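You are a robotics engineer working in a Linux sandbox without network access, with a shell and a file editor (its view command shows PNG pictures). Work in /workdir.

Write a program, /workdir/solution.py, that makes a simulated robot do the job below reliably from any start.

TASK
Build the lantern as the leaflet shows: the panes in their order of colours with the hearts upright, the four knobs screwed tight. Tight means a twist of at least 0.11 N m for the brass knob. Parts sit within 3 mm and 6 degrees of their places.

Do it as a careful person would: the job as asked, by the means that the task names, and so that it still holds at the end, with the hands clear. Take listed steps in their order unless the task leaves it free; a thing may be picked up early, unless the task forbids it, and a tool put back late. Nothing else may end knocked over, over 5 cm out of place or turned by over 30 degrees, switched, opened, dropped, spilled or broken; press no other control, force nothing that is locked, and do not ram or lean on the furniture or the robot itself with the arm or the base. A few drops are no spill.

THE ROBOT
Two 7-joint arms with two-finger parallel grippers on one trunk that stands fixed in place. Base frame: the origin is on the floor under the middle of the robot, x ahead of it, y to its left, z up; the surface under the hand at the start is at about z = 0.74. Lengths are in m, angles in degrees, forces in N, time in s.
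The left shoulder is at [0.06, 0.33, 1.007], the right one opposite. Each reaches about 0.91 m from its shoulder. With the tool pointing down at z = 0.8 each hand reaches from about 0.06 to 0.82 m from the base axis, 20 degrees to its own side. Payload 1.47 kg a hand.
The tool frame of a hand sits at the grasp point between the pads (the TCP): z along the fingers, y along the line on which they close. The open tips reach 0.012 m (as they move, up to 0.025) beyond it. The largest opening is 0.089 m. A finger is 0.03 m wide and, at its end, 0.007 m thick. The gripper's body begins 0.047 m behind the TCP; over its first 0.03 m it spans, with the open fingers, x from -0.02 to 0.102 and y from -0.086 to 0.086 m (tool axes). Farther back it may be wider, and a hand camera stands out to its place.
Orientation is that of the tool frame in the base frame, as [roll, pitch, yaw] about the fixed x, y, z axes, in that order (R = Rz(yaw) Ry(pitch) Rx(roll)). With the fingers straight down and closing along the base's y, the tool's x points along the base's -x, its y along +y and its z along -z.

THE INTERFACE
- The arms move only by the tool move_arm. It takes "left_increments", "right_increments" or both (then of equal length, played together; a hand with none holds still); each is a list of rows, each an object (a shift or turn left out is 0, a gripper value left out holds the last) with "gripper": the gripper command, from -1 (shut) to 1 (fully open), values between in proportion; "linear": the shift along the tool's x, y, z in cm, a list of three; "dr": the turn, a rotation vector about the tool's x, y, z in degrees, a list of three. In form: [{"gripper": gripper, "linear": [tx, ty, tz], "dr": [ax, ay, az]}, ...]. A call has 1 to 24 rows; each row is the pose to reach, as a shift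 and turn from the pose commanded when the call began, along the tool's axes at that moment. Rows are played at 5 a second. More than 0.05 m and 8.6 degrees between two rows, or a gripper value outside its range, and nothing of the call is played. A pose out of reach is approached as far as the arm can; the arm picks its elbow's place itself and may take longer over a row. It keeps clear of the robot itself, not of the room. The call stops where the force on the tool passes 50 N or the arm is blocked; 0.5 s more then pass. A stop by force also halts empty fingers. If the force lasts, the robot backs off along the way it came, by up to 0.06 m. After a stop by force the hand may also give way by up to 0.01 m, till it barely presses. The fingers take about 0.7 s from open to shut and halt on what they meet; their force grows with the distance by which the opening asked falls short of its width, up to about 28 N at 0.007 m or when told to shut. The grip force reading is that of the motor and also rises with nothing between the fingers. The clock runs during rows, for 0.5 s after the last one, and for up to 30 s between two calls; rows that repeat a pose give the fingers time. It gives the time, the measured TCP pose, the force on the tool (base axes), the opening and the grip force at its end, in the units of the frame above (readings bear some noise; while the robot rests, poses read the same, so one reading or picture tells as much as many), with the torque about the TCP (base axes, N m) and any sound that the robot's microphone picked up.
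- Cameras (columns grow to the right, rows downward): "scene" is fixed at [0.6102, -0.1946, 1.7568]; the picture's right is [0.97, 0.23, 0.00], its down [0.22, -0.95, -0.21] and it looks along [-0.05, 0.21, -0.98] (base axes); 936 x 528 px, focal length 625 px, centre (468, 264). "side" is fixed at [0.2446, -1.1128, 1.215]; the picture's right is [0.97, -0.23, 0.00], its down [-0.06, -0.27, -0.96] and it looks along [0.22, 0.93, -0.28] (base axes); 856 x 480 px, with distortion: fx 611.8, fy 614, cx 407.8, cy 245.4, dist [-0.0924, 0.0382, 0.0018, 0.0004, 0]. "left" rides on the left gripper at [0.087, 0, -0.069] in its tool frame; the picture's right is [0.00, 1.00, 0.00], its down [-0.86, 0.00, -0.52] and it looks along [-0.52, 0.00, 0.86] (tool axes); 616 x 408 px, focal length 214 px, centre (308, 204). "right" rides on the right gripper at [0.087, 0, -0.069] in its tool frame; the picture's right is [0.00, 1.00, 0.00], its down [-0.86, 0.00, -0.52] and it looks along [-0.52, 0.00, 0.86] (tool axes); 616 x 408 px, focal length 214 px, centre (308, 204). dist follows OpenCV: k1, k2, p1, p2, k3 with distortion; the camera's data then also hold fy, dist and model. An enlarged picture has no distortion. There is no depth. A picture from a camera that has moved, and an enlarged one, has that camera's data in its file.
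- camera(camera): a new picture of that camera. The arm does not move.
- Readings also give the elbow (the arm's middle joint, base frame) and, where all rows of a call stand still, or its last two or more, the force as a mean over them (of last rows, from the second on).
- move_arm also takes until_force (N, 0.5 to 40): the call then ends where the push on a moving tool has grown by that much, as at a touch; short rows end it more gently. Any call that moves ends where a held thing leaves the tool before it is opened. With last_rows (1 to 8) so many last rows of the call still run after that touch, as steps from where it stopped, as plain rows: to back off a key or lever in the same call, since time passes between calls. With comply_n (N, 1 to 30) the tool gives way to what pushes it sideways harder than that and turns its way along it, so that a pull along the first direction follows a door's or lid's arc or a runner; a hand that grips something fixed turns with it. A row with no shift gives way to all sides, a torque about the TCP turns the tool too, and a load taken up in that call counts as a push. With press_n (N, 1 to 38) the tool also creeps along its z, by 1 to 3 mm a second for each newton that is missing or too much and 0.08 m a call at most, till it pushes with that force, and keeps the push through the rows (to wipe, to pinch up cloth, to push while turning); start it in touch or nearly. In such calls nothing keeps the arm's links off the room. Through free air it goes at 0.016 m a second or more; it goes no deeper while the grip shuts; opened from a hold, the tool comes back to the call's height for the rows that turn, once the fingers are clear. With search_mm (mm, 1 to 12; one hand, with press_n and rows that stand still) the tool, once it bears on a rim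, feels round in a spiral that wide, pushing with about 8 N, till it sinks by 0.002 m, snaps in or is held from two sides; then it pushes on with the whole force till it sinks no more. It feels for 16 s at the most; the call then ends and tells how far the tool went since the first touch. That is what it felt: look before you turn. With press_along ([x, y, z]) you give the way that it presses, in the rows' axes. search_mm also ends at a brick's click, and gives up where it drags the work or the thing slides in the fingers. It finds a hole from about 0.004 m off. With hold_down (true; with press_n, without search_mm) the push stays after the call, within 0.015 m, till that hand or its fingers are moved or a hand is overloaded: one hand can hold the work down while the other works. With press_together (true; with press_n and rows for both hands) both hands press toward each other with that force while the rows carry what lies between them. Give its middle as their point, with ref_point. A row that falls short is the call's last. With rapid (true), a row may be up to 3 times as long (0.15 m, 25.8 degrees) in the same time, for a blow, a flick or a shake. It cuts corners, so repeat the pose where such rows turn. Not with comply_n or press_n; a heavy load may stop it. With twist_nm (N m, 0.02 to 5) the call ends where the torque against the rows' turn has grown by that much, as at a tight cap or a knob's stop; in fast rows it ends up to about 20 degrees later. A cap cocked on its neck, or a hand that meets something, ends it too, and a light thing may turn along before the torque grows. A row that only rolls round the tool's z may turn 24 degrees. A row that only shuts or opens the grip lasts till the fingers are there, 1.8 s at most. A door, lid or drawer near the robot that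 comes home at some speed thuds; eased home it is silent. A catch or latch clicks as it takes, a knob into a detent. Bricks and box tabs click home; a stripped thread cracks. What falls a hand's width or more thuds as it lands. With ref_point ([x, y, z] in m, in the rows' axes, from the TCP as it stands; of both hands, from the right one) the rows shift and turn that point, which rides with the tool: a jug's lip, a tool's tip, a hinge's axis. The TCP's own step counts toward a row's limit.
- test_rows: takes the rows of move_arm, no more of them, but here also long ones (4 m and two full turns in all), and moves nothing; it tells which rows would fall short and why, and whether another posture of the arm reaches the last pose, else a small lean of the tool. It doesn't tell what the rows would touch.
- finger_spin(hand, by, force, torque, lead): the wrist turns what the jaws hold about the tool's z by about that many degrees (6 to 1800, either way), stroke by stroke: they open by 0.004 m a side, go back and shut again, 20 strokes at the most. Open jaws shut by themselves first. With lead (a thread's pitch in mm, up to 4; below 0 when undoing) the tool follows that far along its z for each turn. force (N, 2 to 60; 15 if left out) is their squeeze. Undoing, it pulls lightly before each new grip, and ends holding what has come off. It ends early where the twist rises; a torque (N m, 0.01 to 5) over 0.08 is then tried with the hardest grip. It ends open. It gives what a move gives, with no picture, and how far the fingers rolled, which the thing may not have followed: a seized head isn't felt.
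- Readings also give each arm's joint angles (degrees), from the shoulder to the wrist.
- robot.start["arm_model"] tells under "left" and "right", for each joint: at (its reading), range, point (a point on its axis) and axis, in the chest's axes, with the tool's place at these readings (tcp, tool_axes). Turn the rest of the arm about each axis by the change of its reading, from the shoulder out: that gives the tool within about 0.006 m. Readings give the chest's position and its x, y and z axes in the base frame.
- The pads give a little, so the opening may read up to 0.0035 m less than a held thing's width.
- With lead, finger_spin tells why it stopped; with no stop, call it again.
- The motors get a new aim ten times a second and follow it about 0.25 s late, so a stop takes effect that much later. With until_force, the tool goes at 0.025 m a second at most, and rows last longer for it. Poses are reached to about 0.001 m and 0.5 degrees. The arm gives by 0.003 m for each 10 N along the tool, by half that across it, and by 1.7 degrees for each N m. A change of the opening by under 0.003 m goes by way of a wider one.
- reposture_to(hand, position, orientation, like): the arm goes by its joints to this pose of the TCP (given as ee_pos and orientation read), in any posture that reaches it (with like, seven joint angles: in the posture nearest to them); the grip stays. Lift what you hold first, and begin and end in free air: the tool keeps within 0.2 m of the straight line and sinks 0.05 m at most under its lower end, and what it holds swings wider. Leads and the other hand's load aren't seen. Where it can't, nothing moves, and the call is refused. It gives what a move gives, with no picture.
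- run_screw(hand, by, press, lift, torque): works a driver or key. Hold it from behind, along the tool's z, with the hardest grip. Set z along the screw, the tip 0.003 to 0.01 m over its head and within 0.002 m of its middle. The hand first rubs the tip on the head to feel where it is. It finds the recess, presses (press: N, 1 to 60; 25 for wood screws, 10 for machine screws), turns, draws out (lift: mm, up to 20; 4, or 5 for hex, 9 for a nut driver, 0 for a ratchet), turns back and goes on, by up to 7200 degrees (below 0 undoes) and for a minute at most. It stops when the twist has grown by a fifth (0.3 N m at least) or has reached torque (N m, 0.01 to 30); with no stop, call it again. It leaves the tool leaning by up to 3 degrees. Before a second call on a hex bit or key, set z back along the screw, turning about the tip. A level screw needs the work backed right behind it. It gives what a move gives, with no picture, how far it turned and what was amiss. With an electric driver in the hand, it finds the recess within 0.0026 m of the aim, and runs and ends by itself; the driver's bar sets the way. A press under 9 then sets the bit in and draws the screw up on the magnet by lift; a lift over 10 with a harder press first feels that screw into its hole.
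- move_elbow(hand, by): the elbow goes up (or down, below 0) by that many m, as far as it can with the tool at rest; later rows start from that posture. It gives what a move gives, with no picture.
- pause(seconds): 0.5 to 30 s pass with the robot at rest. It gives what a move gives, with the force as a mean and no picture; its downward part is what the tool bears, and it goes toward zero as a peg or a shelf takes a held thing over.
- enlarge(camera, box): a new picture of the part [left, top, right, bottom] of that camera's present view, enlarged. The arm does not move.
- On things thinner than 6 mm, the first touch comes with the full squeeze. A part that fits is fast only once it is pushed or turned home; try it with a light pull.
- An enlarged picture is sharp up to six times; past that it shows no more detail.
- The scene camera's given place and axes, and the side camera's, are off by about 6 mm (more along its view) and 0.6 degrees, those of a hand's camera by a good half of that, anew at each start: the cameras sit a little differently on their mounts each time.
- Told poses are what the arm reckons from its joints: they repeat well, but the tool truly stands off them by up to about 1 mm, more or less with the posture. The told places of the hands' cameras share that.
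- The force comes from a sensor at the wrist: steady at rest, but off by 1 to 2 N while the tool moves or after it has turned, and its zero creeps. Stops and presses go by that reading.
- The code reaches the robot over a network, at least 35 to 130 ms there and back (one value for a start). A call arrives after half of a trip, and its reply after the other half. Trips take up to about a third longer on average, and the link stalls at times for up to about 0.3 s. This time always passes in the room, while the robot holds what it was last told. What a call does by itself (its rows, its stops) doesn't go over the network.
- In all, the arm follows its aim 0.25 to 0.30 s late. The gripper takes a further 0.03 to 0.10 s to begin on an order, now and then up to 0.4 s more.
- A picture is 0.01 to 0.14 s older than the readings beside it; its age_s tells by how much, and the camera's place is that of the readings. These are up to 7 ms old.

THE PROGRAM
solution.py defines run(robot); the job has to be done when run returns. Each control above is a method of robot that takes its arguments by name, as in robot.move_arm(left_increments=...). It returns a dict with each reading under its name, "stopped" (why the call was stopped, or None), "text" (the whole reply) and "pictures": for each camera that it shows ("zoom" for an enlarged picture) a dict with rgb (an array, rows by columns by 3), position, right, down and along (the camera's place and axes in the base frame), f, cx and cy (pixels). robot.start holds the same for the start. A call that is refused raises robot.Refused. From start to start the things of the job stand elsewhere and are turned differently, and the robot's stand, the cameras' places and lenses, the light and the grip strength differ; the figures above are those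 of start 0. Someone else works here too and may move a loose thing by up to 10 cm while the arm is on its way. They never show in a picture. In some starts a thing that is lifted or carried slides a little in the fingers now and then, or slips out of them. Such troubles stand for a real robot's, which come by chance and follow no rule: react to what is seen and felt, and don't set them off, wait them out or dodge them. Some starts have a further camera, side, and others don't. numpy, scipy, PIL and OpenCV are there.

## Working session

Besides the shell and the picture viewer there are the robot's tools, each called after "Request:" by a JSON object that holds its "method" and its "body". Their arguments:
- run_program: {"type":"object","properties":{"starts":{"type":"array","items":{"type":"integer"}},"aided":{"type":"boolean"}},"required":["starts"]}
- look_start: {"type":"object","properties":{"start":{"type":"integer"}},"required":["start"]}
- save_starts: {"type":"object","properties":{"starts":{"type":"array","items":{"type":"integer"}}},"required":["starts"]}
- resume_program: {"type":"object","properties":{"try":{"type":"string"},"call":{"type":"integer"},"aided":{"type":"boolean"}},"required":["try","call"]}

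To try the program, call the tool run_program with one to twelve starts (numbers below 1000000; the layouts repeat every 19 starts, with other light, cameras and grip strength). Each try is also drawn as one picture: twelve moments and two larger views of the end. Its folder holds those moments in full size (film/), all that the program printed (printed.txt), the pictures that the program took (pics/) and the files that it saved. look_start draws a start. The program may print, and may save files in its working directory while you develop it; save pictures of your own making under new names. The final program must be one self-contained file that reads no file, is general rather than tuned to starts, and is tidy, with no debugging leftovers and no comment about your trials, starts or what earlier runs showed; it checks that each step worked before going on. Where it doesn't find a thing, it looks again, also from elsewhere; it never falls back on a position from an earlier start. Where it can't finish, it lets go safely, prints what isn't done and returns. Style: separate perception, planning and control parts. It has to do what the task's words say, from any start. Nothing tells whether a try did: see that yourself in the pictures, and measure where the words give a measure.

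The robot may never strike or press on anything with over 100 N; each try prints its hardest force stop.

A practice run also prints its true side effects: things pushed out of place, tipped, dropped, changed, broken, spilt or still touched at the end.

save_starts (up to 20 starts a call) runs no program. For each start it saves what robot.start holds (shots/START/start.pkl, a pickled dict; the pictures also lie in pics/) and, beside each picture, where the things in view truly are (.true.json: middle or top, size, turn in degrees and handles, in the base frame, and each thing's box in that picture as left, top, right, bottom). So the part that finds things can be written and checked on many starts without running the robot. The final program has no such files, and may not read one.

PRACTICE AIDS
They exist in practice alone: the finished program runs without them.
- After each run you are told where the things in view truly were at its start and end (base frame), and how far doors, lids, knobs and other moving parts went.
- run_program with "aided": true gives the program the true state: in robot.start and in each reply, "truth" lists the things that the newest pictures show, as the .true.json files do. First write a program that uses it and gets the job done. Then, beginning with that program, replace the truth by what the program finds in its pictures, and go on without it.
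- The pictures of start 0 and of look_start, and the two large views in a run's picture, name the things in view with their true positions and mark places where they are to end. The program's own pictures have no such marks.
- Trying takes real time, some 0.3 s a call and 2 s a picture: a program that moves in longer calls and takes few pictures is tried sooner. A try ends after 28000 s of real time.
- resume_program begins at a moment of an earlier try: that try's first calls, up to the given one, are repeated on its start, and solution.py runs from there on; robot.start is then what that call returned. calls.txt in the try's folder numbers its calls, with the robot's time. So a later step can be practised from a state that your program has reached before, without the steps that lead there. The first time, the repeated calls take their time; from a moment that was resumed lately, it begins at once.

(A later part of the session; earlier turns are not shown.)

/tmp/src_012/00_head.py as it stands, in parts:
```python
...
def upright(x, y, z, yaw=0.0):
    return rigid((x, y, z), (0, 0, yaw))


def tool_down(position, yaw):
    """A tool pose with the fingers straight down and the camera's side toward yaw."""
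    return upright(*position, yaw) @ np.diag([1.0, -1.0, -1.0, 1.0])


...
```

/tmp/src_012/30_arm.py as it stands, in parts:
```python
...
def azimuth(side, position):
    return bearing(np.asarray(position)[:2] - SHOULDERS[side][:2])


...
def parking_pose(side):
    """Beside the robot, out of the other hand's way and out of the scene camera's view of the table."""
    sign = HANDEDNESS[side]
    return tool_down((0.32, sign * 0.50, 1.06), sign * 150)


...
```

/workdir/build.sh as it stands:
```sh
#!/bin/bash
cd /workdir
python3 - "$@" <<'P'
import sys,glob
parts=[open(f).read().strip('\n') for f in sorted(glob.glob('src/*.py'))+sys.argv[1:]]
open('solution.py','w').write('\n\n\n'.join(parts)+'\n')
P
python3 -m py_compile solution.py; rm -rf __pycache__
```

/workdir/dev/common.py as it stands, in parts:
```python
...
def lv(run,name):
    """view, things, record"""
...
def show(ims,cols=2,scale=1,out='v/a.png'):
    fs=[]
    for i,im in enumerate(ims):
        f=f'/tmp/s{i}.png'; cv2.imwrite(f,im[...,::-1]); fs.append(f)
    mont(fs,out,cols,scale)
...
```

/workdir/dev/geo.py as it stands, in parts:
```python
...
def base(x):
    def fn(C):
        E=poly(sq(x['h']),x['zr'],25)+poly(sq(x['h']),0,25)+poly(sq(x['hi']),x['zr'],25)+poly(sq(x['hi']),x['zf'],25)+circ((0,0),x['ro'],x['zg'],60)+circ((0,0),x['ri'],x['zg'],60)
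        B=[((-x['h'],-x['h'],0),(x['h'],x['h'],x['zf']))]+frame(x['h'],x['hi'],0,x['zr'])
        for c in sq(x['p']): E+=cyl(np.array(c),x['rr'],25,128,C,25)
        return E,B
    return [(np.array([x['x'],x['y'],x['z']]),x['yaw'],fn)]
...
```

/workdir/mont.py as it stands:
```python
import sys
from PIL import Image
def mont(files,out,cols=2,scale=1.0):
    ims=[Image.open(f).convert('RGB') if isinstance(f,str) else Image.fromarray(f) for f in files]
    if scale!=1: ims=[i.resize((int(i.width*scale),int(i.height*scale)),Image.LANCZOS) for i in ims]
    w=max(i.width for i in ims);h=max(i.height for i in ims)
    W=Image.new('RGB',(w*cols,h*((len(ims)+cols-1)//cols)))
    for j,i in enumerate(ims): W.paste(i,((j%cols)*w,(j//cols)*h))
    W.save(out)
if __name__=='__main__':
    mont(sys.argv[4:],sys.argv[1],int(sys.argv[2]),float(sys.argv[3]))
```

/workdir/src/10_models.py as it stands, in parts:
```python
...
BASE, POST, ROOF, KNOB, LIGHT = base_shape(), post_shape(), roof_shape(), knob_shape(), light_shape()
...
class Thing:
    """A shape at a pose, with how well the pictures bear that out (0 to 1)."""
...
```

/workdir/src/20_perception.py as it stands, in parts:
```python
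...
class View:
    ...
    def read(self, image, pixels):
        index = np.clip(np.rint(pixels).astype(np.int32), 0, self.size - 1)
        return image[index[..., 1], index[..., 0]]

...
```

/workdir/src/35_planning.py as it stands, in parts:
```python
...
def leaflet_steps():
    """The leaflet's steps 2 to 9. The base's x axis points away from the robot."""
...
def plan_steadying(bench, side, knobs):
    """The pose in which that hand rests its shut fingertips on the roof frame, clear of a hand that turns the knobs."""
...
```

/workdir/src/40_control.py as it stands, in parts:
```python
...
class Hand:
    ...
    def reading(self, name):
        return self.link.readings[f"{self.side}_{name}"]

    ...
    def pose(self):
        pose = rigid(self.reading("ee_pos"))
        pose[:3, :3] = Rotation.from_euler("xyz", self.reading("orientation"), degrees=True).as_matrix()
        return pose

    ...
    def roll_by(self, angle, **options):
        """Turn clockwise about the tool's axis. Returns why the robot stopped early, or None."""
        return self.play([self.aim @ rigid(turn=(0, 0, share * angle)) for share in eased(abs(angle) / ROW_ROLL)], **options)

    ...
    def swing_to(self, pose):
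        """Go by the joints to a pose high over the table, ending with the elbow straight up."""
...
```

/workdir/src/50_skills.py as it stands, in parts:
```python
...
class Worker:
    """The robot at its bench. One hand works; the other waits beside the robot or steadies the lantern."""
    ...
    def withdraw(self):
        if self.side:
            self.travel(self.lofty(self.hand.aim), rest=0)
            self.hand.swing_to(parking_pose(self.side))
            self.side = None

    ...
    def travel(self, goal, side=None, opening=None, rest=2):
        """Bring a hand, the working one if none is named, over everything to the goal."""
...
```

```bash
cd /workdir && cut -c1-190 runs/015_start106/log.txt
```

```text
 698 #286 ===== install back left knob
 702 #288 refind v001 knob [540.8 -172.3 739.8|0.1 0.1 0.0] 1.00 [-0.4  0.9 -0.2]
 706 #291   settle [-0.1  0.2  0.3]
 708 #292   feel False off [ 0.2 -0.2 -0.8] F [ 0.2  0.1 -0.1] w 38.1
 712 #294 took left knob [540.7 -172.2 740.3|-0.1 -0.0 -0.0] 0.00 cost 0.7 w 21.6 j3 23
 720 #297 inhand v003 d [-0.5 -0.3  0. ] [ 0. -0.  0.] 0.61
 720 #297 lantern v003 [0.26 -0.05 0.52|0.15 -0.02 -0.06] 0.75 0.45 0.48 0.00 0.36 0.00 0.00 0.00 0.00 0.00 0.89
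 726 #300   settle [0.5 0.4 0.4]
 728 #301   feel True off [0.5 1.  3.5] F [0.3 0.2 0.1] w 21.6
 735 #303 roll False 335 -> j7 -146 z 900.2 F [0.4 1.8 0.1] tw -0.05
 739 #306 catches True F [-0.3  1.1 -2.4]
 741 #309 lantern v004 [0.08 0.27 0.59|-0.03 0.04 -0.59] 0.02 0.00 0.42 0.00 0.00 1.00 0.00 0.00 0.00 0.00 0.96 0.91
 741 #309 sits True v004 [-0.2  0.2 -0.4] 0.93
 741 #309 ===== install back right knob
 755 #316 refind v005 knob [571.5 -277.2 739.9|0.1 -0.2 -0.0] 0.95 [-1.1  1.  -0.1]
 759 #319   settle [-0.4 -0.3  0.1]
 762 #320   feel False off [ 0.1 -0.2  0.1] F [ 0.2  0.3 -0.1] w 38.1
 765 #322 took right knob [571.5 -277.4 740.5|-0.1 0.1 -0.0] 0.00 cost 0.7 w 21.6 j3 1
 779 #326 inhand v007 d [-0.5 -0.1 -0.2] [ 0. -0. -0.] 0.59
 779 #326 lantern v007 [-0.27 0.14 -0.01|0.14 -0.07 0.22] 0.04 0.24 0.00 0.00 0.00 0.71 0.00 0.00 0.00 0.00 0.97 0.94
 782 #327   settle [-0.  -0.2 -0. ]
 784 #328   feel True off [ 0.4 -0.2  3.5] F [ 0.8  0.  -0.1] w 21.6
 789 #330 roll False 320 -> j7 -147 z 899.2 F [ 0.5 -0.1  0.8] tw 0.01
 793 #333 catches True F [ 1.8 -0.3 -4.1]
 795 #336 lantern v008 [-0.03 -0.58 0.07|-0.07 0.05 0.13] 0.69 0.13 0.51 0.63 0.24 0.00 0.00 0.00 0.00 0.00 0.92 0.00 0.86
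 795 #336 sits True v008 [0.3 0.1 0.1] 0.88
 795 #336 ===== install front right knob
 800 #338 refind v009 knob [726.3 -292.4 739.8|0.1 -0.1 -0.0] 0.97 [-1.3  0.4 -0.2]
 804 #341   settle [-0.2  0.  -0.3]
 807 #342   feel False off [ 0.4  0.6 -0.4] F [-0.1  0.1  0. ] w 38.5
 812 #345 TROUBLE the fingers shut to 0 mm instead of 22
 820 #359 lantern v011 [0.64 0.15 1.19|0.22 0.15 0.12] 0.84 0.09 0.22 0.29 0.46 0.97 0.00 0.00 0.00 0.00 0.97 0.94 0.94
 820 #359 stock knob 677 -236 1.00; knob 725 -238 0.96
 820 #359 seek True v011 knob [677.1 -235.9 740.0|-0.0 0.0 0.0] 1.00 knob [725.2 -238.2 740.0|-0.0 0.0 0.0] 0.96
 829 #363 refind v012 knob [723.6 -238.2 739.7|0.0 0.2 0.0] 0.95 [-1.6  0.  -0.3]
 838 #368   settle [-0.5 -0.2  0. ]
 840 #369   feel False off [-0.3 -0.2  0.4] F [-0.1 -0.1  0.2] w 38.1
 844 #371 took right knob [723.7 -238.1 739.8|0.1 -0.3 0.0] 0.00 cost 0.9 w 22.0 j3 6
 853 #374 inhand v014 d [-0.5 -0.   0.6] [ 0. -0.  0.] 0.55
 853 #374 lantern v014 [-0.24 -0.17 -0.09|0.08 0.03 -0.08] 0.88 0.00 0.00 0.92 0.71 0.00 0.00 0.00 0.00 0.00 0.92 0.00 0.00
 856 #375   settle [0.1 0.2 0.2]
 858 #376   feel True off [-0.2  0.2  2.5] F [ 0.   0.3 -3.2] w 21.6
 863 #378 roll False 322 -> j7 -153 z 899.9 F [-1.4 -1.1 -2.1] tw 0.01
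 867 #381 catches True F [-0.5 -1.6 -3.8]
 870 #384 lantern v015 [-2.21 -1.84 -0.25|-0.01 0.06 0.38] 0.80 0.26 0.72 0.95 0.36 0.00 0.00 0.00 0.00 0.00 0.86 0.88 0.95 0.83
 870 #384 sits True v015 [0.2 0.2 0.3] 0.85
 870 #384 ===== install front left knob
 874 #386 refind v016 knob [676.0 -235.5 739.7|0.3 -0.1 -0.0] 0.97 [-1.1  0.4 -0.3]
 882 #391   settle [-0.   0.4 -0.2]
 884 #392   feel False off [-0.3  0.  -0.7] F [-0.2 -0.3 -0.2] w 37.6
 888 #394 took right knob [675.8 -235.7 740.5|0.1 0.0 -0.0] 0.00 cost 0.7 w 21.6 j3 6
 901 #398 inhand v018 d [-0.2  0.  -0.3] [ 0.  0. -0.] 0.46
 901 #398 lantern v018 [0.37 -0.01 0.18|-0.06 0.04 0.18] 0.60 0.00 0.17 0.73 0.53 0.00 0.00 0.00 0.00 0.00 0.88 0.00 0.92 0.72
 905 #399   settle [-0.1 -0.4 -0.5]
 907 #400   feel True off [0.1 0.2 3.2] F [0.4 0.5 0.3] w 21.6
 912 #402 roll False 319 -> j7 -148 z 898.6 F [ 0.5 -0.3  0.3] tw 0.01
 916 #405 catches True F [ 0.3 -0.3 -4.3]
 918 #408 lantern v019 [-0.32 -0.23 0.12|-0.04 0.04 0.11] 0.63 0.10 0.00 0.00 0.07 0.00 0.00 0.00 0.00 0.00 0.90 0.83 0.83 0.78 0.69
 918 #408 sits True v019 [ 0.4  0.8 -0.5] 0.70
 918 #408 ===== tighten back left knob
 936 #415   feel True off [0.1 0.7 5.8] F [-0.5 -0.1  0.6] w 0.0
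 937 #416 steady right [578.9 -51.5 892.2|55.0 1.2 -88.8] [ 0.1  0.6 -0.2] F [-1.   0.1  2.3]
 942 #420 lantern v020 [0.72 -0.20 0.56|0.06 -0.03 -0.06] 0.66 0.42 0.39 0.19 0.40 0.00 0.00 0.00 0.00 0.00 0.81 0.95 0.00 0.93 0.92
 942 #420 sits True v020 [ 0.1  0.1 -0.3] 0.95
 947 #423   settle [-0.1  0.5  0. ]
 950 #424   feel False off [-0.  -0.1  0. ] F [ 0.1 -0.3  0. ] w 38.5
 962 #430 roll False 335 -> j7 -146 z 895.7 F [ 0.   0.5 -0.4] tw -0.04
 974 #435 roll False 316 -> j7 -147 z 895.9 F [0.6 2.  0. ] tw -0.05
 987 #440 roll False 315 -> j7 -147 z 896.0 F [ 1.3  2.2 -0.3] tw -0.02
1000 #445 roll False 315 -> j7 -147 z 896.6 F [1.3 3.4 0.1] tw -0.04
1013 #450 roll False 315 -> j7 -147 z 897.1 F [ 3.1  3.6 -0.1] tw -0.03
1026 #455 STOP stopped in row 11 (left hand): the torque grew by the amount asked; the commanded pose is now the measured one
1026 #455 roll True 316 -> j7 -28 z 898.8 F [-0.1  1.9 -0.2] tw 0.0
1056 #481 twists [25. 23. 19. 16.]
1059 #484 lantern v021 [-0.46 17.11 0.24|-0.02 -0.04 -8.02] 0.00 0.78 0.00 0.51 0.54 0.00 0.00 0.00 0.00 0.00 0.87 0.95 0.92 0.91 0.91
1059 #484 sits True v021 [ 0.  -0.1  0.3] 0.92
1059 #484 ===== tighten front left knob
1066 #486 lantern v022 [-0.10 0.38 0.58|0.00 0.00 -0.07] 0.92 0.51 0.36 0.75 0.75 0.00 0.00 0.00 0.00 0.00 0.83 0.00 0.95 0.63 0.91
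1066 #486 sits True v022 [-0.1  0.1  0. ] 0.91
1071 #489   settle [ 0.3 -0.2 -0.1]
1074 #490   feel False off [ 0.   0.2 -0.1] F [0.  0.  0.2] w 37.6
1086 #496 roll False 336 -> j7 -154 z 895.6 F [ 0.3 -0.6 -2.5] tw -0.02
1100 #501 roll False 322 -> j7 -154 z 896.6 F [-1.4  0.9 -1.1] tw -0.03
1114 #506 roll False 322 -> j7 -155 z 896.2 F [-0.4  1.9 -0.2] tw -0.05
1127 #511 roll False 322 -> j7 -155 z 895.9 F [ 0.  -0.6 -2. ] tw -0.04
1141 #516 roll False 322 -> j7 -154 z 896.1 F [-0.1 -0.6 -2.3] tw -0.03
1154 #521 STOP stopped in row 13 (left hand): the torque grew by the amount asked; the commanded pose is now the measured one
1154 #521 roll True 322 -> j7 -61 z 896.2 F [-1.6 -0.1  0.2] tw -0.07
1158 #525 twists [16. 26. 25. 14.]
1162 #528 lantern v023 [-0.25 1.78 0.52|-0.01 -0.11 -1.07] 0.48 0.21 0.00 0.15 0.31 0.00 0.00 0.00 0.00 0.00 0.85 0.88 0.88 0.77 0.84
1162 #528 sits True v023 [ 0.3  0.3 -0.7] 0.86
1162 #528 ===== tighten back right knob
1188 #538   feel True off [-0.1 -0.6  6.2] F [0.2 0.  0.5] w 0.0
1190 #540 steady left [585.7 85.5 892.2|-54.5 7.7 82.0] [-0.  -0.6  0.1] F [-1.9  1.   6.2]
1199 #544 lantern v024 [-0.63 -0.60 0.04|0.02 -0.01 -0.10] 0.30 0.19 0.00 0.00 0.00 0.94 0.00 0.00 0.00 0.00 0.91 0.95 0.84 1.00 0.95
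1199 #544 sits True v024 [ 0.1  0.  -0.2] 0.82
1203 #546   settle [ 0.2 -0.1  0.2]
1206 #547   feel False off [-0.7  0.1 -0.1] F [ 0.2 -0.3  0.3] w 38.1
1215 #553 roll False 335 -> j7 -146 z 895.9 F [ 1.4 -0.6 -1.5] tw -0.01
1227 #558 roll False 316 -> j7 -148 z 895.4 F [ 0.5 -0.8 -0.9] tw -0.02
1239 #563 roll False 315 -> j7 -148 z 895.6 F [-1.3 -1.6 -1.1] tw -0.02
1251 #568 roll False 316 -> j7 -148 z 895.8 F [-0.7 -3.4 -1.1] tw 0.02
1262 #573 roll False 316 -> j7 -148 z 895.5 F [-0.8 -3.1 -0.7] tw 0.01
1273 #578 STOP stopped in row 15 (right hand): the torque grew by the amount asked; the commanded pose is now the measured one
1273 #578 roll True 316 -> j7 -110 z 895.0 F [ 2.1 -1.5 -1.6] tw -0.07
1292 #593 twists [16. 16. 19. 22.]
1294 #596 lantern v025 [0.46 -0.51 0.57|-0.00 0.06 -0.29] 0.05 0.13 0.27 0.00 0.00 0.83 0.00 0.00 0.00 0.00 0.91 0.91 0.94 0.97 0.33
1294 #596 sits True v025 [-0.2  0.   0.3] 0.96
1294 #596 ===== tighten front right knob
1298 #598 lantern v026 [-0.29 0.06 0.28|-0.03 0.16 0.16] 0.84 0.00 0.14 0.95 0.64 0.00 0.00 0.00 0.00 0.00 0.93 0.08 0.81 0.87 0.91
1298 #598 sits True v026 [-0.1  0.2 -0. ] 0.87
1305 #602   settle [-0.2  0.3 -0.2]
1308 #603   feel False off [-0.5 -0.1  0.1] F [-0.1  0.2 -0.2] w 38.5
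1319 #609 roll False 336 -> j7 -151 z 896.1 F [ 1.7  0.2 -4.3] tw -0.02
1331 #614 roll False 320 -> j7 -152 z 896.3 F [-1.4 -1.2 -1. ] tw 0.02
1343 #619 roll False 319 -> j7 -151 z 896.0 F [ 1.4  1.1 -1.3] tw 0.0
1355 #624 roll False 320 -> j7 -152 z 896.3 F [-0.6  0.2 -1.3] tw -0.01
1367 #629 roll False 320 -> j7 -152 z 896.5 F [ 0.3 -0.3 -2.4] tw -0.01
1379 #634 roll False 319 -> j7 -150 z 896.2 F [-0.8  1.1 -1.3] tw 0.04
1388 #639 STOP stopped in row 3 (right hand): the torque grew by the amount asked; the commanded pose is now the measured one
1388 #639 roll True 320 -> j7 144 z 896.7 F [-0.1 -0.2 -0.1] tw -0.04
1393 #644 twists [13. 16. 17. 18. 19.]
1395 #647 lantern v027 [-1.02 -0.79 0.03|0.01 0.05 -1.05] 0.60 0.24 0.12 0.58 0.51 0.00 0.00 0.00 0.00 0.00 0.90 0.73 0.00 0.91 0.85
1395 #647 sits True v027 [-0.  -0.2  0. ] 0.91
```

View /workdir/runs/015_start106/film.png

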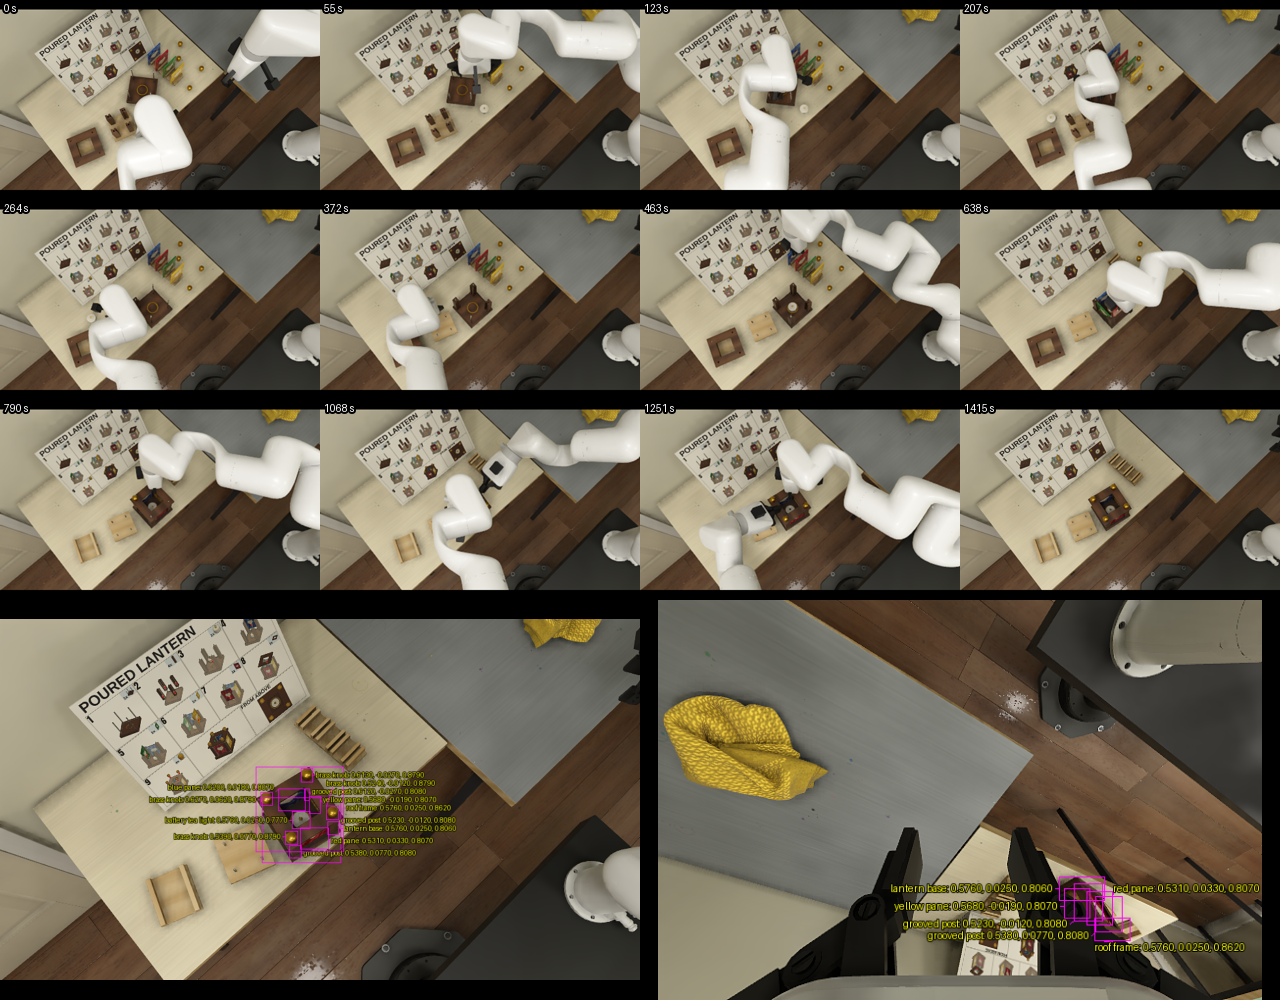

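```bash
cd /workdir && ls runs/015_start106 | head -30; sed -n '420,470p' runs/015_start106/calls.txt | cut -c1-200; ls -la --time-style=full-iso runs/015_start106/{v001.png,v010.png,v019.png,v027.png,log.txt,film.png}; nproc; uptime
```

```text
calls.txt
film
film.png
log.txt
pics
printed.txt
solution.py
state286.pkl
state309.pkl
state336.pkl
state384.pkl
state408.pkl
state484.pkl
state528.pkl
state596.pkl
v001.png
v002.png
v003.png
v004.png
v005.png
v006.png
v007.png
v008.png
v009.png
v010.png
v011.png
v012.png
v013.png
v014.png
v015.png
420 941.7 s enlarge
421 943.9 s move_arm
422 945.3 s move_arm
423 946.8 s move_arm
424 949.6 s move_arm
425 951.0 s move_arm
426 952.0 s move_arm
427 952.9 s move_arm
428 953.9 s move_arm
429 954.9 s move_arm
430 961.5 s move_arm
431 963.4 s move_arm
432 967.4 s move_arm
433 968.4 s move_arm
434 969.4 s move_arm
435 974.2 s move_arm
436 975.5 s move_arm
437 979.5 s move_arm
438 980.5 s move_arm
439 981.8 s move_arm
440 987.0 s move_arm
441 988.0 s move_arm
442 992.0 s move_arm
443 993.1 s move_arm
444 994.3 s move_arm
445 999.9 s move_arm
446 1000.9 s move_arm
447 1005.0 s move_arm
448 1006.1 s move_arm
449 1007.4 s move_arm
450 1013.4 s move_arm
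451 1014.8 s move_arm
452 1018.9 s move_arm
453 1019.9 s move_arm
454 1021.1 s move_arm
455 1025.6 s move_arm
456 1026.6 s move_arm
457 1027.6 s move_arm
458 1028.6 s move_arm
459 1029.7 s move_arm
460 1030.7 s move_arm
461 1031.8 s move_arm
462 1032.8 s move_arm
463 1033.9 s move_arm
464 1034.9 s move_arm
465 1035.9 s move_arm
466 1037.0 s move_arm
467 1038.0 s move_arm
468 1039.0 s move_arm
469 1040.0 s move_arm
470 1041.1 s move_arm
-rw-r--r-- 1 agent agent 1576083 1970-01-01 00:00:00.000000000 +0000 runs/015_start106/film.png
-rw-r--r-- 1 agent agent    8823 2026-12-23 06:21:54.123954849 +0000 runs/015_start106/log.txt
-rw-r--r-- 1 agent agent  238095 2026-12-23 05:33:02.723831208 +0000 runs/015_start106/v001.png
-rw-r--r-- 1 agent agent  296678 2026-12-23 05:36:34.467840139 +0000 runs/015_start106/v010.png
-rw-r--r-- 1 agent agent  372942 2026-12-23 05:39:43.467848110 +0000 runs/015_start106/v019.png
-rw-r--r-- 1 agent agent  352894 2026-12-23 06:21:52.991954802 +0000 runs/015_start106/v027.png
2
 06:25:52 up  6:13,  0 users,  load average: 0.00, 0.00, 0.00
```

```bash
cd /workdir && ls -la --time-style=+%T runs/015_start106/v0{19,2?}.png runs/015_start106/state{408,484,528,596}.pkl | awk '{print $6,$7}' | sort; for r in 013_start106 014_start106 011_start3; do ls -la --time-style=+%T runs/$r/v*.png runs/$r/log.txt | awk '{print $6,$7}' | sort | sed -n '1p;$p'; tail -1 runs/$r/calls.txt; head -1 runs/$r/log.txt; done
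```

```text
05:39:43 runs/015_start106/v019.png
05:39:44 runs/015_start106/state408.pkl
05:40:26 runs/015_start106/v020.png
05:49:38 runs/015_start106/v021.png
05:49:41 runs/015_start106/state484.pkl
05:49:49 runs/015_start106/v022.png
05:53:43 runs/015_start106/v023.png
05:53:44 runs/015_start106/state528.pkl
05:55:38 runs/015_start106/v024.png
06:06:17 runs/015_start106/v025.png
06:06:18 runs/015_start106/state596.pkl
06:06:48 runs/015_start106/v026.png
06:21:52 runs/015_start106/v027.png
420 973.4 s move_arm
387 941.8 s move_arm
02:49:15 runs/011_start3/v001.png
03:09:57 runs/011_start3/log.txt
609 1224.9 s pause
 541 #278 ===== install roof framels: cannot access 'runs/013_start106/v*.png': No such file or directory
ls: cannot access 'runs/013_start106/log.txt': No such file or directory
head: cannot open 'runs/013_start106/log.txt' for reading: No such file or directory
ls: cannot access 'runs/014_start106/v*.png': No such file or directory
ls: cannot access 'runs/014_start106/log.txt': No such file or directory
head: cannot open 'runs/014_start106/log.txt' for reading: No such file or directory
```

```bash
cd /workdir && head -c 3500 runs/014_start106/printed.txt; echo; grep -h " roll " runs/011_start3/log.txt | head -30 | cut -c1-120
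```

```text
[0.579, 0.01, 0.862] -179.0 -133.0
z axis [-0.   0.8 -0.6]
None [8.7, 23.0, 4.7, 110.1, 68.0, 57.0, 57.4]
True [ 0.4 -0.3  0.1] [-0.6  0.6  1.2]
[ 0.3 -0.3 -0. ] [-0.8 -0.2  3.7]
idle [(2, None), (4, None), (4, None), (3, None), (4, None), (1, None), (0, None), (-2, None)] [-0.9  0.1  4. ]
28.3
[2, 5, 2] roof -179.0 knob -154.0 F [-1.2  0.3  3.9] [ 0.4 -0.1  0. ]
[7, 6, 2] roof -179.0 knob -175.0 F [-1.   0.3  4.2] [ 0.9 -0.1  0.1]
[12, 11, 15] roof -179.0 knob 164.0 F [-1.1  0.2  4.1] [ 1.  -0.2  0. ]
[20, 16, 20] roof -179.0 knob 143.0 F [-1.4  0.2  4.1] [ 1.  -0.2  0. ]
[18, 22, 24] roof -179.0 knob 122.0 F [-1.1  0.3  3.9] [ 1.1 -0.1  0.1]
[27, 18, 23] roof -180.0 knob 115.0 F [-0.8  0.4  4.1] [ 2.7 -0.8  0.1]
time: 938.3
left_ee_pos: [0.6257, 0.0557, 0.8965]
left_orientation: [-179.9, 0.2, 175.9]
left_wrist_force: [-0.3, 0.1, -0.1]
left_mean force: [-0.34, 0.03, -0.06]
left_wrist_torque: [0.02, -0.03, -0.02]
left_grip_width: 0.0323
left_finger_force: 0.0
left_joint angles: [-2.8, 41.5, 41.3, 79.7, -27.9, 69.0, -142.9]
left_elbow: [0.2849, 0.3062, 1.2001]
right_ee_pos: [0.5794, -0.049, 0.8922]
right_orientation: [-179.7, 55.0, -89.6]
right_wrist_force: [0.0, 0.1, 3.6]
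right_mean force: [-0.09, 0.14, 3.56]
right_wrist_torque: [0.03, 0.03, 0.03]
right_grip_width: 0.0
right_finger_force: 22.2
right_joint angles: [8.5, 24.5, 5.0, 109.9, 68.8, 56.5, 55.9]
right_elbow: [0.2259, -0.3008, 1.2521]
chest po
97.0 180.0

 617 #318 roll False 338 -> j7 -146 z 899.4 F [0.9 0.3 1.2] tw -0.04
 639 #326 roll False 337 -> j7 -145 z 898.7 F [2.3 2.  0.9] tw -0.03
 651 #330 roll False 337 -> j7 -146 z 897.9 F [0.4 0.4 1. ] tw -0.04
 664 #334 roll False 337 -> j7 -145 z 897.2 F [0.3 0.2 0.9] tw -0.01
 677 #338 roll False 337 -> j7 -146 z 896.5 F [0.6 0.7 1.1] tw -0.04
 691 #342 roll False 337 -> j7 -146 z 895.8 F [2.1 1.9 0.9] tw -0.03
 701 #346 roll True 337 -> j7 46 z 895.4 F [ 0.5  1.4 -1.4] tw 0.0
 764 #387 roll False 318 -> j7 -148 z 899.7 F [ 2.5 -2.1  2.5] tw -0.01
 784 #395 roll False 318 -> j7 -148 z 899.0 F [ 1.  -3.4  0.1] tw 0.01
 794 #399 roll False 318 -> j7 -147 z 897.8 F [ 0.2 -3.9  0.2] tw 0.01
 806 #403 roll False 318 -> j7 -147 z 897.8 F [ 1.  -3.8  0.8] tw -0.02
 817 #407 roll False 317 -> j7 -147 z 896.7 F [ 2.1 -3.2  0.3] tw 0.02
 827 #411 roll False 318 -> j7 -148 z 897.1 F [ 0.4 -3.9  0.1] tw 0.02
 838 #415 roll True 318 -> j7 -94 z 895.1 F [ 2.1 -2.1  0.1] tw -0.08
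 934 #468 roll False 321 -> j7 -152 z 898.8 F [ 0.4 -1.4 -0.1] tw -0.01
 954 #476 roll False 321 -> j7 -152 z 898.5 F [ 0.2 -1.   0.3] tw -0.01
 968 #480 roll False 322 -> j7 -152 z 897.6 F [ 0.9 -0.4 -1.7] tw -0.02
 981 #484 roll False 322 -> j7 -152 z 896.9 F [ 1.1 -0.2 -2. ] tw -0.02
 993 #488 roll False 321 -> j7 -152 z 896.4 F [-0.2 -1.   0.3] tw -0.02
1005 #492 roll False 322 -> j7 -152 z 895.6 F [ 0.8 -0.2 -1.9] tw -0.01
1015 #496 roll True 322 -> j7 -71 z 895.1 F [ 0.1 -2.4  0.6] tw -0.04
1117 #556 roll False 319 -> j7 -147 z 899.1 F [-0.3 -1.2  0.1] tw -0.02
1137 #564 roll False 319 -> j7 -148 z 898.8 F [-1.5  0.1  0.2] tw -0.01
1147 #568 roll False 319 -> j7 -148 z 898.5 F [-2.   1.   0.2] tw 0.04
1158 #572 roll False 318 -> j7 -148 z 897.7 F [-1.7  0.8  0.1] tw 0.03
1169 #576 roll False 319 -> j7 -148 z 897.5 F [-0.7  1.4  0.4] tw -0.01
1179 #580 roll False 319 -> j7 -148 z 896.3 F [-1.9  0.6  0.4] tw 0.03
1189 #584 roll True 318 -> j7 -89 z 895.7 F [ 0.6 -1.5  0.4] tw -0.04
```

```bash
cd /workdir && sed -n '470,484p' runs/015_start106/calls.txt | tr '\n' ';'; echo; sed -n '578,594p' runs/015_start106/calls.txt | tr '\n' ';'; ls runs/015_start106/film runs/015_start106/pics | head -40; python3 - <<'E'
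exec(open('/workdir/dev/common.py').read())
for n in range(19,28):
    v,T,r=lv('015',n)
    print(n,[(t['name'][:5],t['centre'],t['yaw']) for t in r['truth'] if t['name'] in('brass knob','roof frame')])
show([lv('015',n)[0].rgb for n in (20,21,24,25)],2,1)
E
```

```text
470 1041.1 s move_arm;471 1042.1 s move_arm;472 1043.1 s move_arm;473 1044.1 s move_arm;474 1046.0 s move_arm;475 1050.1 s move_arm;476 1051.1 s move_arm;477 1052.3 s move_arm;478 1053.4 s move_arm;479 1054.4 s move_arm;480 1055.4 s move_arm;481 1056.4 s move_arm;482 1058.0 s move_arm;483 1059.4 s move_arm;484 1059.5 s enlarge;
578 1273.0 s move_arm;579 1274.0 s move_arm;580 1275.0 s move_arm;581 1276.1 s move_arm;582 1277.1 s move_arm;583 1278.1 s move_arm;584 1279.2 s move_arm;585 1280.2 s move_arm;586 1281.2 s move_arm;587 1285.2 s move_arm;588 1286.3 s move_arm;589 1287.5 s move_arm;590 1288.5 s move_arm;591 1289.5 s move_arm;592 1290.6 s move_arm;593 1291.6 s move_arm;594 1292.6 s move_arm;runs/015_start106/film:
00_0s.png
01_55s.png
02_123s.png
03_207s.png
04_264s.png
05_372s.png
06_463s.png
07_638s.png
08_790s.png
09_1068s.png
10_1251s.png
11_1415s.png

runs/015_start106/pics:
322_zoom.json
322_zoom.png
323_left.json
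323_left.png
324_right.json
324_right.png
326_zoom.json
326_zoom.png
328_zoom.json
328_zoom.png
336_zoom.json
336_zoom.png
348_zoom.json
348_zoom.png
356_zoom.json
356_zoom.png
358_zoom.json
358_zoom.png
366_zoom.json
366_zoom.png
377_zoom.json
377_zoom.png
379_zoom.json
379_zoom.png
381_zoom.json
19 [('roof ', [0.578, 0.008, 0.862], -179.0), ('brass', [0.534, -0.038, 0.883], 100.0), ('brass', [0.532, 0.052, 0.883], -61.0), ('brass', [0.622, 0.054, 0.883], 71.0), ('brass', [0.624, -0.036, 0.883], 77.0)]
20 [('roof ', [0.578, 0.008, 0.862], -179.0), ('brass', [0.534, -0.038, 0.883], 100.0), ('brass', [0.532, 0.052, 0.883], -61.0), ('brass', [0.622, 0.054, 0.883], 71.0), ('brass', [0.624, -0.036, 0.883], 77.0)]
21 [('roof ', [0.578, 0.025, 0.862], 173.0), ('brass', [0.527, -0.014, 0.883], 92.0), ('brass', [0.538, 0.075, 0.883], -69.0), ('brass', [0.627, 0.064, 0.879], -61.0), ('brass', [0.616, -0.025, 0.883], 69.0)]
22 [('roof ', [0.578, 0.025, 0.862], 173.0), ('brass', [0.527, -0.014, 0.883], 92.0), ('brass', [0.538, 0.075, 0.883], -69.0), ('brass', [0.627, 0.064, 0.879], -61.0), ('brass', [0.616, -0.025, 0.883], 69.0)]
23 [('roof ', [0.577, 0.027, 0.862], 172.0), ('brass', [0.526, -0.012, 0.883], 91.0), ('brass', [0.538, 0.077, 0.879], -139.0), ('brass', [0.627, 0.065, 0.879], -62.0), ('brass', [0.615, -0.024, 0.883], 68.0)]
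24 [('roof ', [0.577, 0.027, 0.862], 172.0), ('brass', [0.526, -0.012, 0.883], 91.0), ('brass', [0.539, 0.077, 0.879], -139.0), ('brass', [0.628, 0.065, 0.879], -62.0), ('brass', [0.615, -0.025, 0.883], 68.0)]
25 [('roof ', [0.578, 0.026, 0.862], 172.0), ('brass', [0.526, -0.012, 0.883], 90.0), ('brass', [0.539, 0.077, 0.879], -138.0), ('brass', [0.628, 0.064, 0.879], -61.0), ('brass', [0.615, -0.025, 0.879], -79.0)]
26 [('roof ', [0.578, 0.026, 0.862], 172.0), ('brass', [0.526, -0.012, 0.883], 90.0), ('brass', [0.539, 0.077, 0.879], -138.0), ('brass', [0.628, 0.064, 0.879], -61.0), ('brass', [0.615, -0.025, 0.879], -79.0)]
27 [('roof ', [0.576, 0.025, 0.862], 171.0), ('brass', [0.524, -0.012, 0.879], -84.0), ('brass', [0.539, 0.077, 0.879], -139.0), ('brass', [0.627, 0.062, 0.879], -61.0), ('brass', [0.613, -0.027, 0.879], -79.0)]
```

View /workdir/v/a.png

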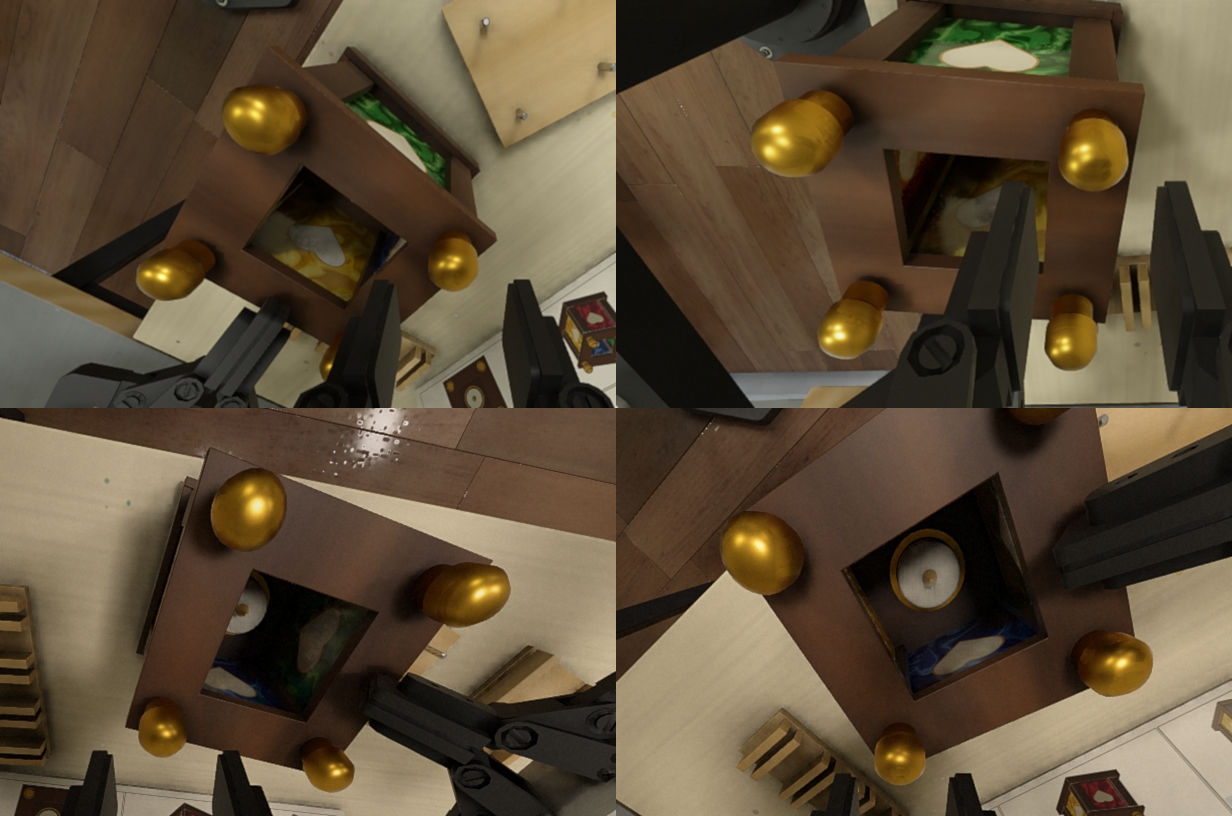

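```bash
cd /workdir && cat > dev/x2.py <<'E'
def run(robot):
    np.set_printoptions(precision=1,suppress=True,linewidth=200)
    w=Worker(robot); b=w.bench
    for s,h in w.hands.items(): h.swing_to(parking_pose(s))
    b.base=Thing(BASE,upright(.52,.008,.74+.05,1))
    K=[Thing(KNOB,b.base.pose@s.pose) for s in leaflet_steps() if s.shape is KNOB and s.pose[1,3]>0]
    p=plan_steadying(b,'right',K); w.travel(p,'right',0.); w.side,w.helper=None,'right'
    pos=K[0].pose[:3,3]+(.04,0,.03)
    for end in (168,135,115):
        w.travel(tool_down(pos,azimuth('left',pos)+end),'left',.03); h=w.hand
        for k in range(5):
            for way in (1,-1):
                t=w.link.readings['time']; a=h.roll+way*end
                h.roll_by(a)
                print(end,'%.0f %.1fs'%(a,w.link.readings['time']-t),(h.pose[:3,3]-pos)*1000,h.reading('joint angles'))
        w.withdraw()
E
./build.sh dev/x2.py
```

```text
(no output)
```

Request:
{"method": "run_program", "body": {"starts": [0], "aided": true}}

```text
start 0: the program ran to its end; ended at 162 s after 57 calls; force stops 0; side effects: none; picture: runs/016_start0/film.png
truly, at the start (base frame, m): lantern base middle [0.608, 0.011, 0.806], turned -8.0 degrees; grooved post middle [0.592, 0.199, 0.802], turned -91.0 degrees; grooved post middle [0.591, 0.139, 0.802], turned -1.0 degrees; grooved post middle [0.652, 0.198, 0.802], turned -91.0 degrees; grooved post middle [0.651, 0.138, 0.802], turned 179.0 degrees; red pane middle [0.584, -0.193, 0.799], turned -78.0 degrees; yellow pane middle [0.496, -0.212, 0.799], turned -78.0 degrees; blue pane middle [0.628, -0.183, 0.799], turned -78.0 degrees; green pane middle [0.54, -0.202, 0.799], turned -78.0 degrees; battery tea light middle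 [0.477, 0.088, 0.759], turned -135.0 degrees; roof frame middle [0.684, 0.335, 0.764], turned -91.0 degrees; brass knob middle [0.499, -0.086, 0.753], turned -174.0 degrees; brass knob middle [0.698, -0.232, 0.753], turned 38.0 degrees; brass knob middle [0.666, -0.279, 0.753], turned 137.0 degrees; brass knob middle [0.68, -0.151, 0.753], turned -11.0 degrees; post stand middle [0.621, 0.169, 0.757], turned -91.0 degrees
truly, at the end (base frame, m): lantern base middle [0.608, 0.011, 0.806], turned -8.0 degrees; grooved post middle [0.592, 0.199, 0.802], turned -91.0 degrees; grooved post middle [0.591, 0.139, 0.802], turned -1.0 degrees; grooved post middle [0.652, 0.198, 0.802], turned -91.0 degrees; grooved post middle [0.651, 0.138, 0.802], turned 179.0 degrees; red pane middle [0.584, -0.193, 0.799], turned -78.0 degrees; yellow pane middle [0.496, -0.212, 0.799], turned -78.0 degrees; blue pane middle [0.628, -0.183, 0.799], turned -78.0 degrees; green pane middle [0.54, -0.202, 0.799], turned -78.0 degrees; battery tea light middle [0.477, 0.088, 0.759], turned -135.0 degrees; roof frame middle [0.684, 0.335, 0.764], turned -91.0 degrees; brass knob middle [0.499, -0.086, 0.753], turned -174.0 degrees; brass knob middle [0.698, -0.232, 0.753], turned 38.0 degrees; brass knob middle [0.666, -0.279, 0.753], turned 137.0 degrees; brass knob middle [0.68, -0.151, 0.753], turned -11.0 degrees; pane rack middle [0.562, -0.198, 0.754], turned -78.0 degrees
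168 336 4.3s [ 0.5  0.5 -0.1] [-10.4, 39.9, 54.3, 80.5, -32.6, 75.9, -149.9]
168 -318 4.0s [ 0.3 -0.6 -0. ] [27.0, 28.6, -0.1, 81.7, 0.1, 69.5, 150.2]
168 318 4.1s [0.3 0.1 0.1] [-9.7, 39.4, 53.1, 80.3, -31.5, 75.6, -150.6]
168 -319 4.1s [-0.1  0.   0.6] [26.8, 28.4, 0.2, 82.0, 0.0, 69.5, 150.3]
168 318 4.0s [-0.5  0.1  0.1] [-9.8, 39.2, 53.1, 80.8, -31.5, 75.3, -150.2]
168 -318 4.1s [0.4 0.3 0.6] [26.2, 28.6, 0.8, 81.7, -0.2, 69.7, 150.6]
168 319 4.2s [-0.1 -0.4  0.2] [-10.4, 39.7, 54.1, 80.7, -32.3, 75.5, -150.0]
168 -318 4.0s [0.3 0.1 0.5] [26.9, 28.5, -0.1, 81.8, 0.3, 69.6, 149.7]
168 318 4.2s [ 0.4 -0.3  0.7] [-9.7, 39.4, 53.1, 80.3, -31.5, 75.6, -150.2]
168 -318 4.1s [-0.   0.1  0.4] [26.0, 28.6, 1.2, 81.7, -0.6, 69.8, 150.7]
135 270 3.6s [-0.4 -1.5 -0.1] [-4.4, 35.8, 44.3, 80.8, -25.3, 73.6, -120.8]
135 -256 3.5s [-1.  -2.3 -0. ] [27.2, 28.6, -0.1, 81.7, 0.0, 69.8, 120.7]
135 256 3.6s [-0.5 -1.8 -0.2] [-3.3, 35.2, 42.4, 80.9, -23.9, 73.1, -121.5]
135 -256 3.5s [-0.6 -2.3  0.3] [27.2, 28.9, -0.2, 81.2, 0.2, 70.1, 121.4]
135 256 3.5s [-0.1 -1.6  0.4] [-3.4, 35.3, 42.8, 80.7, -24.3, 73.3, -121.3]
135 -256 3.5s [-0.6 -1.7  0.1] [26.8, 28.9, 0.5, 81.2, -0.4, 70.2, 121.7]
135 257 3.4s [-0.2 -1.8 -0.4] [-3.5, 35.3, 42.8, 80.9, -24.2, 73.1, -121.8]
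135 -257 3.5s [-0.8 -1.6 -0.7] [26.7, 28.6, 0.4, 81.8, -0.1, 69.7, 121.7]
135 257 3.5s [-0.5 -1.9 -0. ] [-3.3, 35.2, 42.6, 80.9, -24.1, 73.1, -121.4]
135 -256 3.4s [-0.5 -1.4 -0.2] [26.8, 28.6, 0.4, 81.8, -0.2, 69.6, 121.4]
115 230 3.3s [-1.1 -1.8  0.4] [1.2, 33.1, 35.7, 81.1, -19.6, 72.1, -103.5]
115 -218 3.0s [-0.6 -1.5 -0.3] [27.7, 28.8, -1.0, 81.3, 0.9, 70.1, 103.4]
115 218 3.1s [-0.4 -1.7  0.2] [1.3, 33.2, 35.5, 80.9, -19.4, 72.2, -103.2]
115 -218 3.1s [-0.4 -0.9 -0. ] [27.7, 28.7, -1.1, 81.6, 0.9, 69.8, 103.2]
115 218 3.0s [-0.6 -1.6  0.6] [1.1, 33.2, 35.8, 80.9, -19.7, 72.3, -103.2]
115 -218 3.1s [-0.2 -1.5 -0.7] [27.8, 29.0, -0.9, 81.2, 0.3, 70.1, 103.6]
115 219 3.1s [-0.2 -1.8  0.5] [1.1, 33.5, 35.9, 80.5, -19.7, 72.6, -103.4]
115 -218 3.0s [-0.3 -1.6  0.3] [27.6, 28.8, -0.8, 81.3, 0.6, 70.1, 103.2]
115 218 3.1s [-0.4 -1.9  0.4] [0.9, 33.2, 36.0, 81.0, -19.8, 72.1, -103.3]
115 -218 3.1s [-0.8 -1.3  0.5] [27.6, 28.7, -0.8, 81.4, 0.5, 70.1, 103.5]
```

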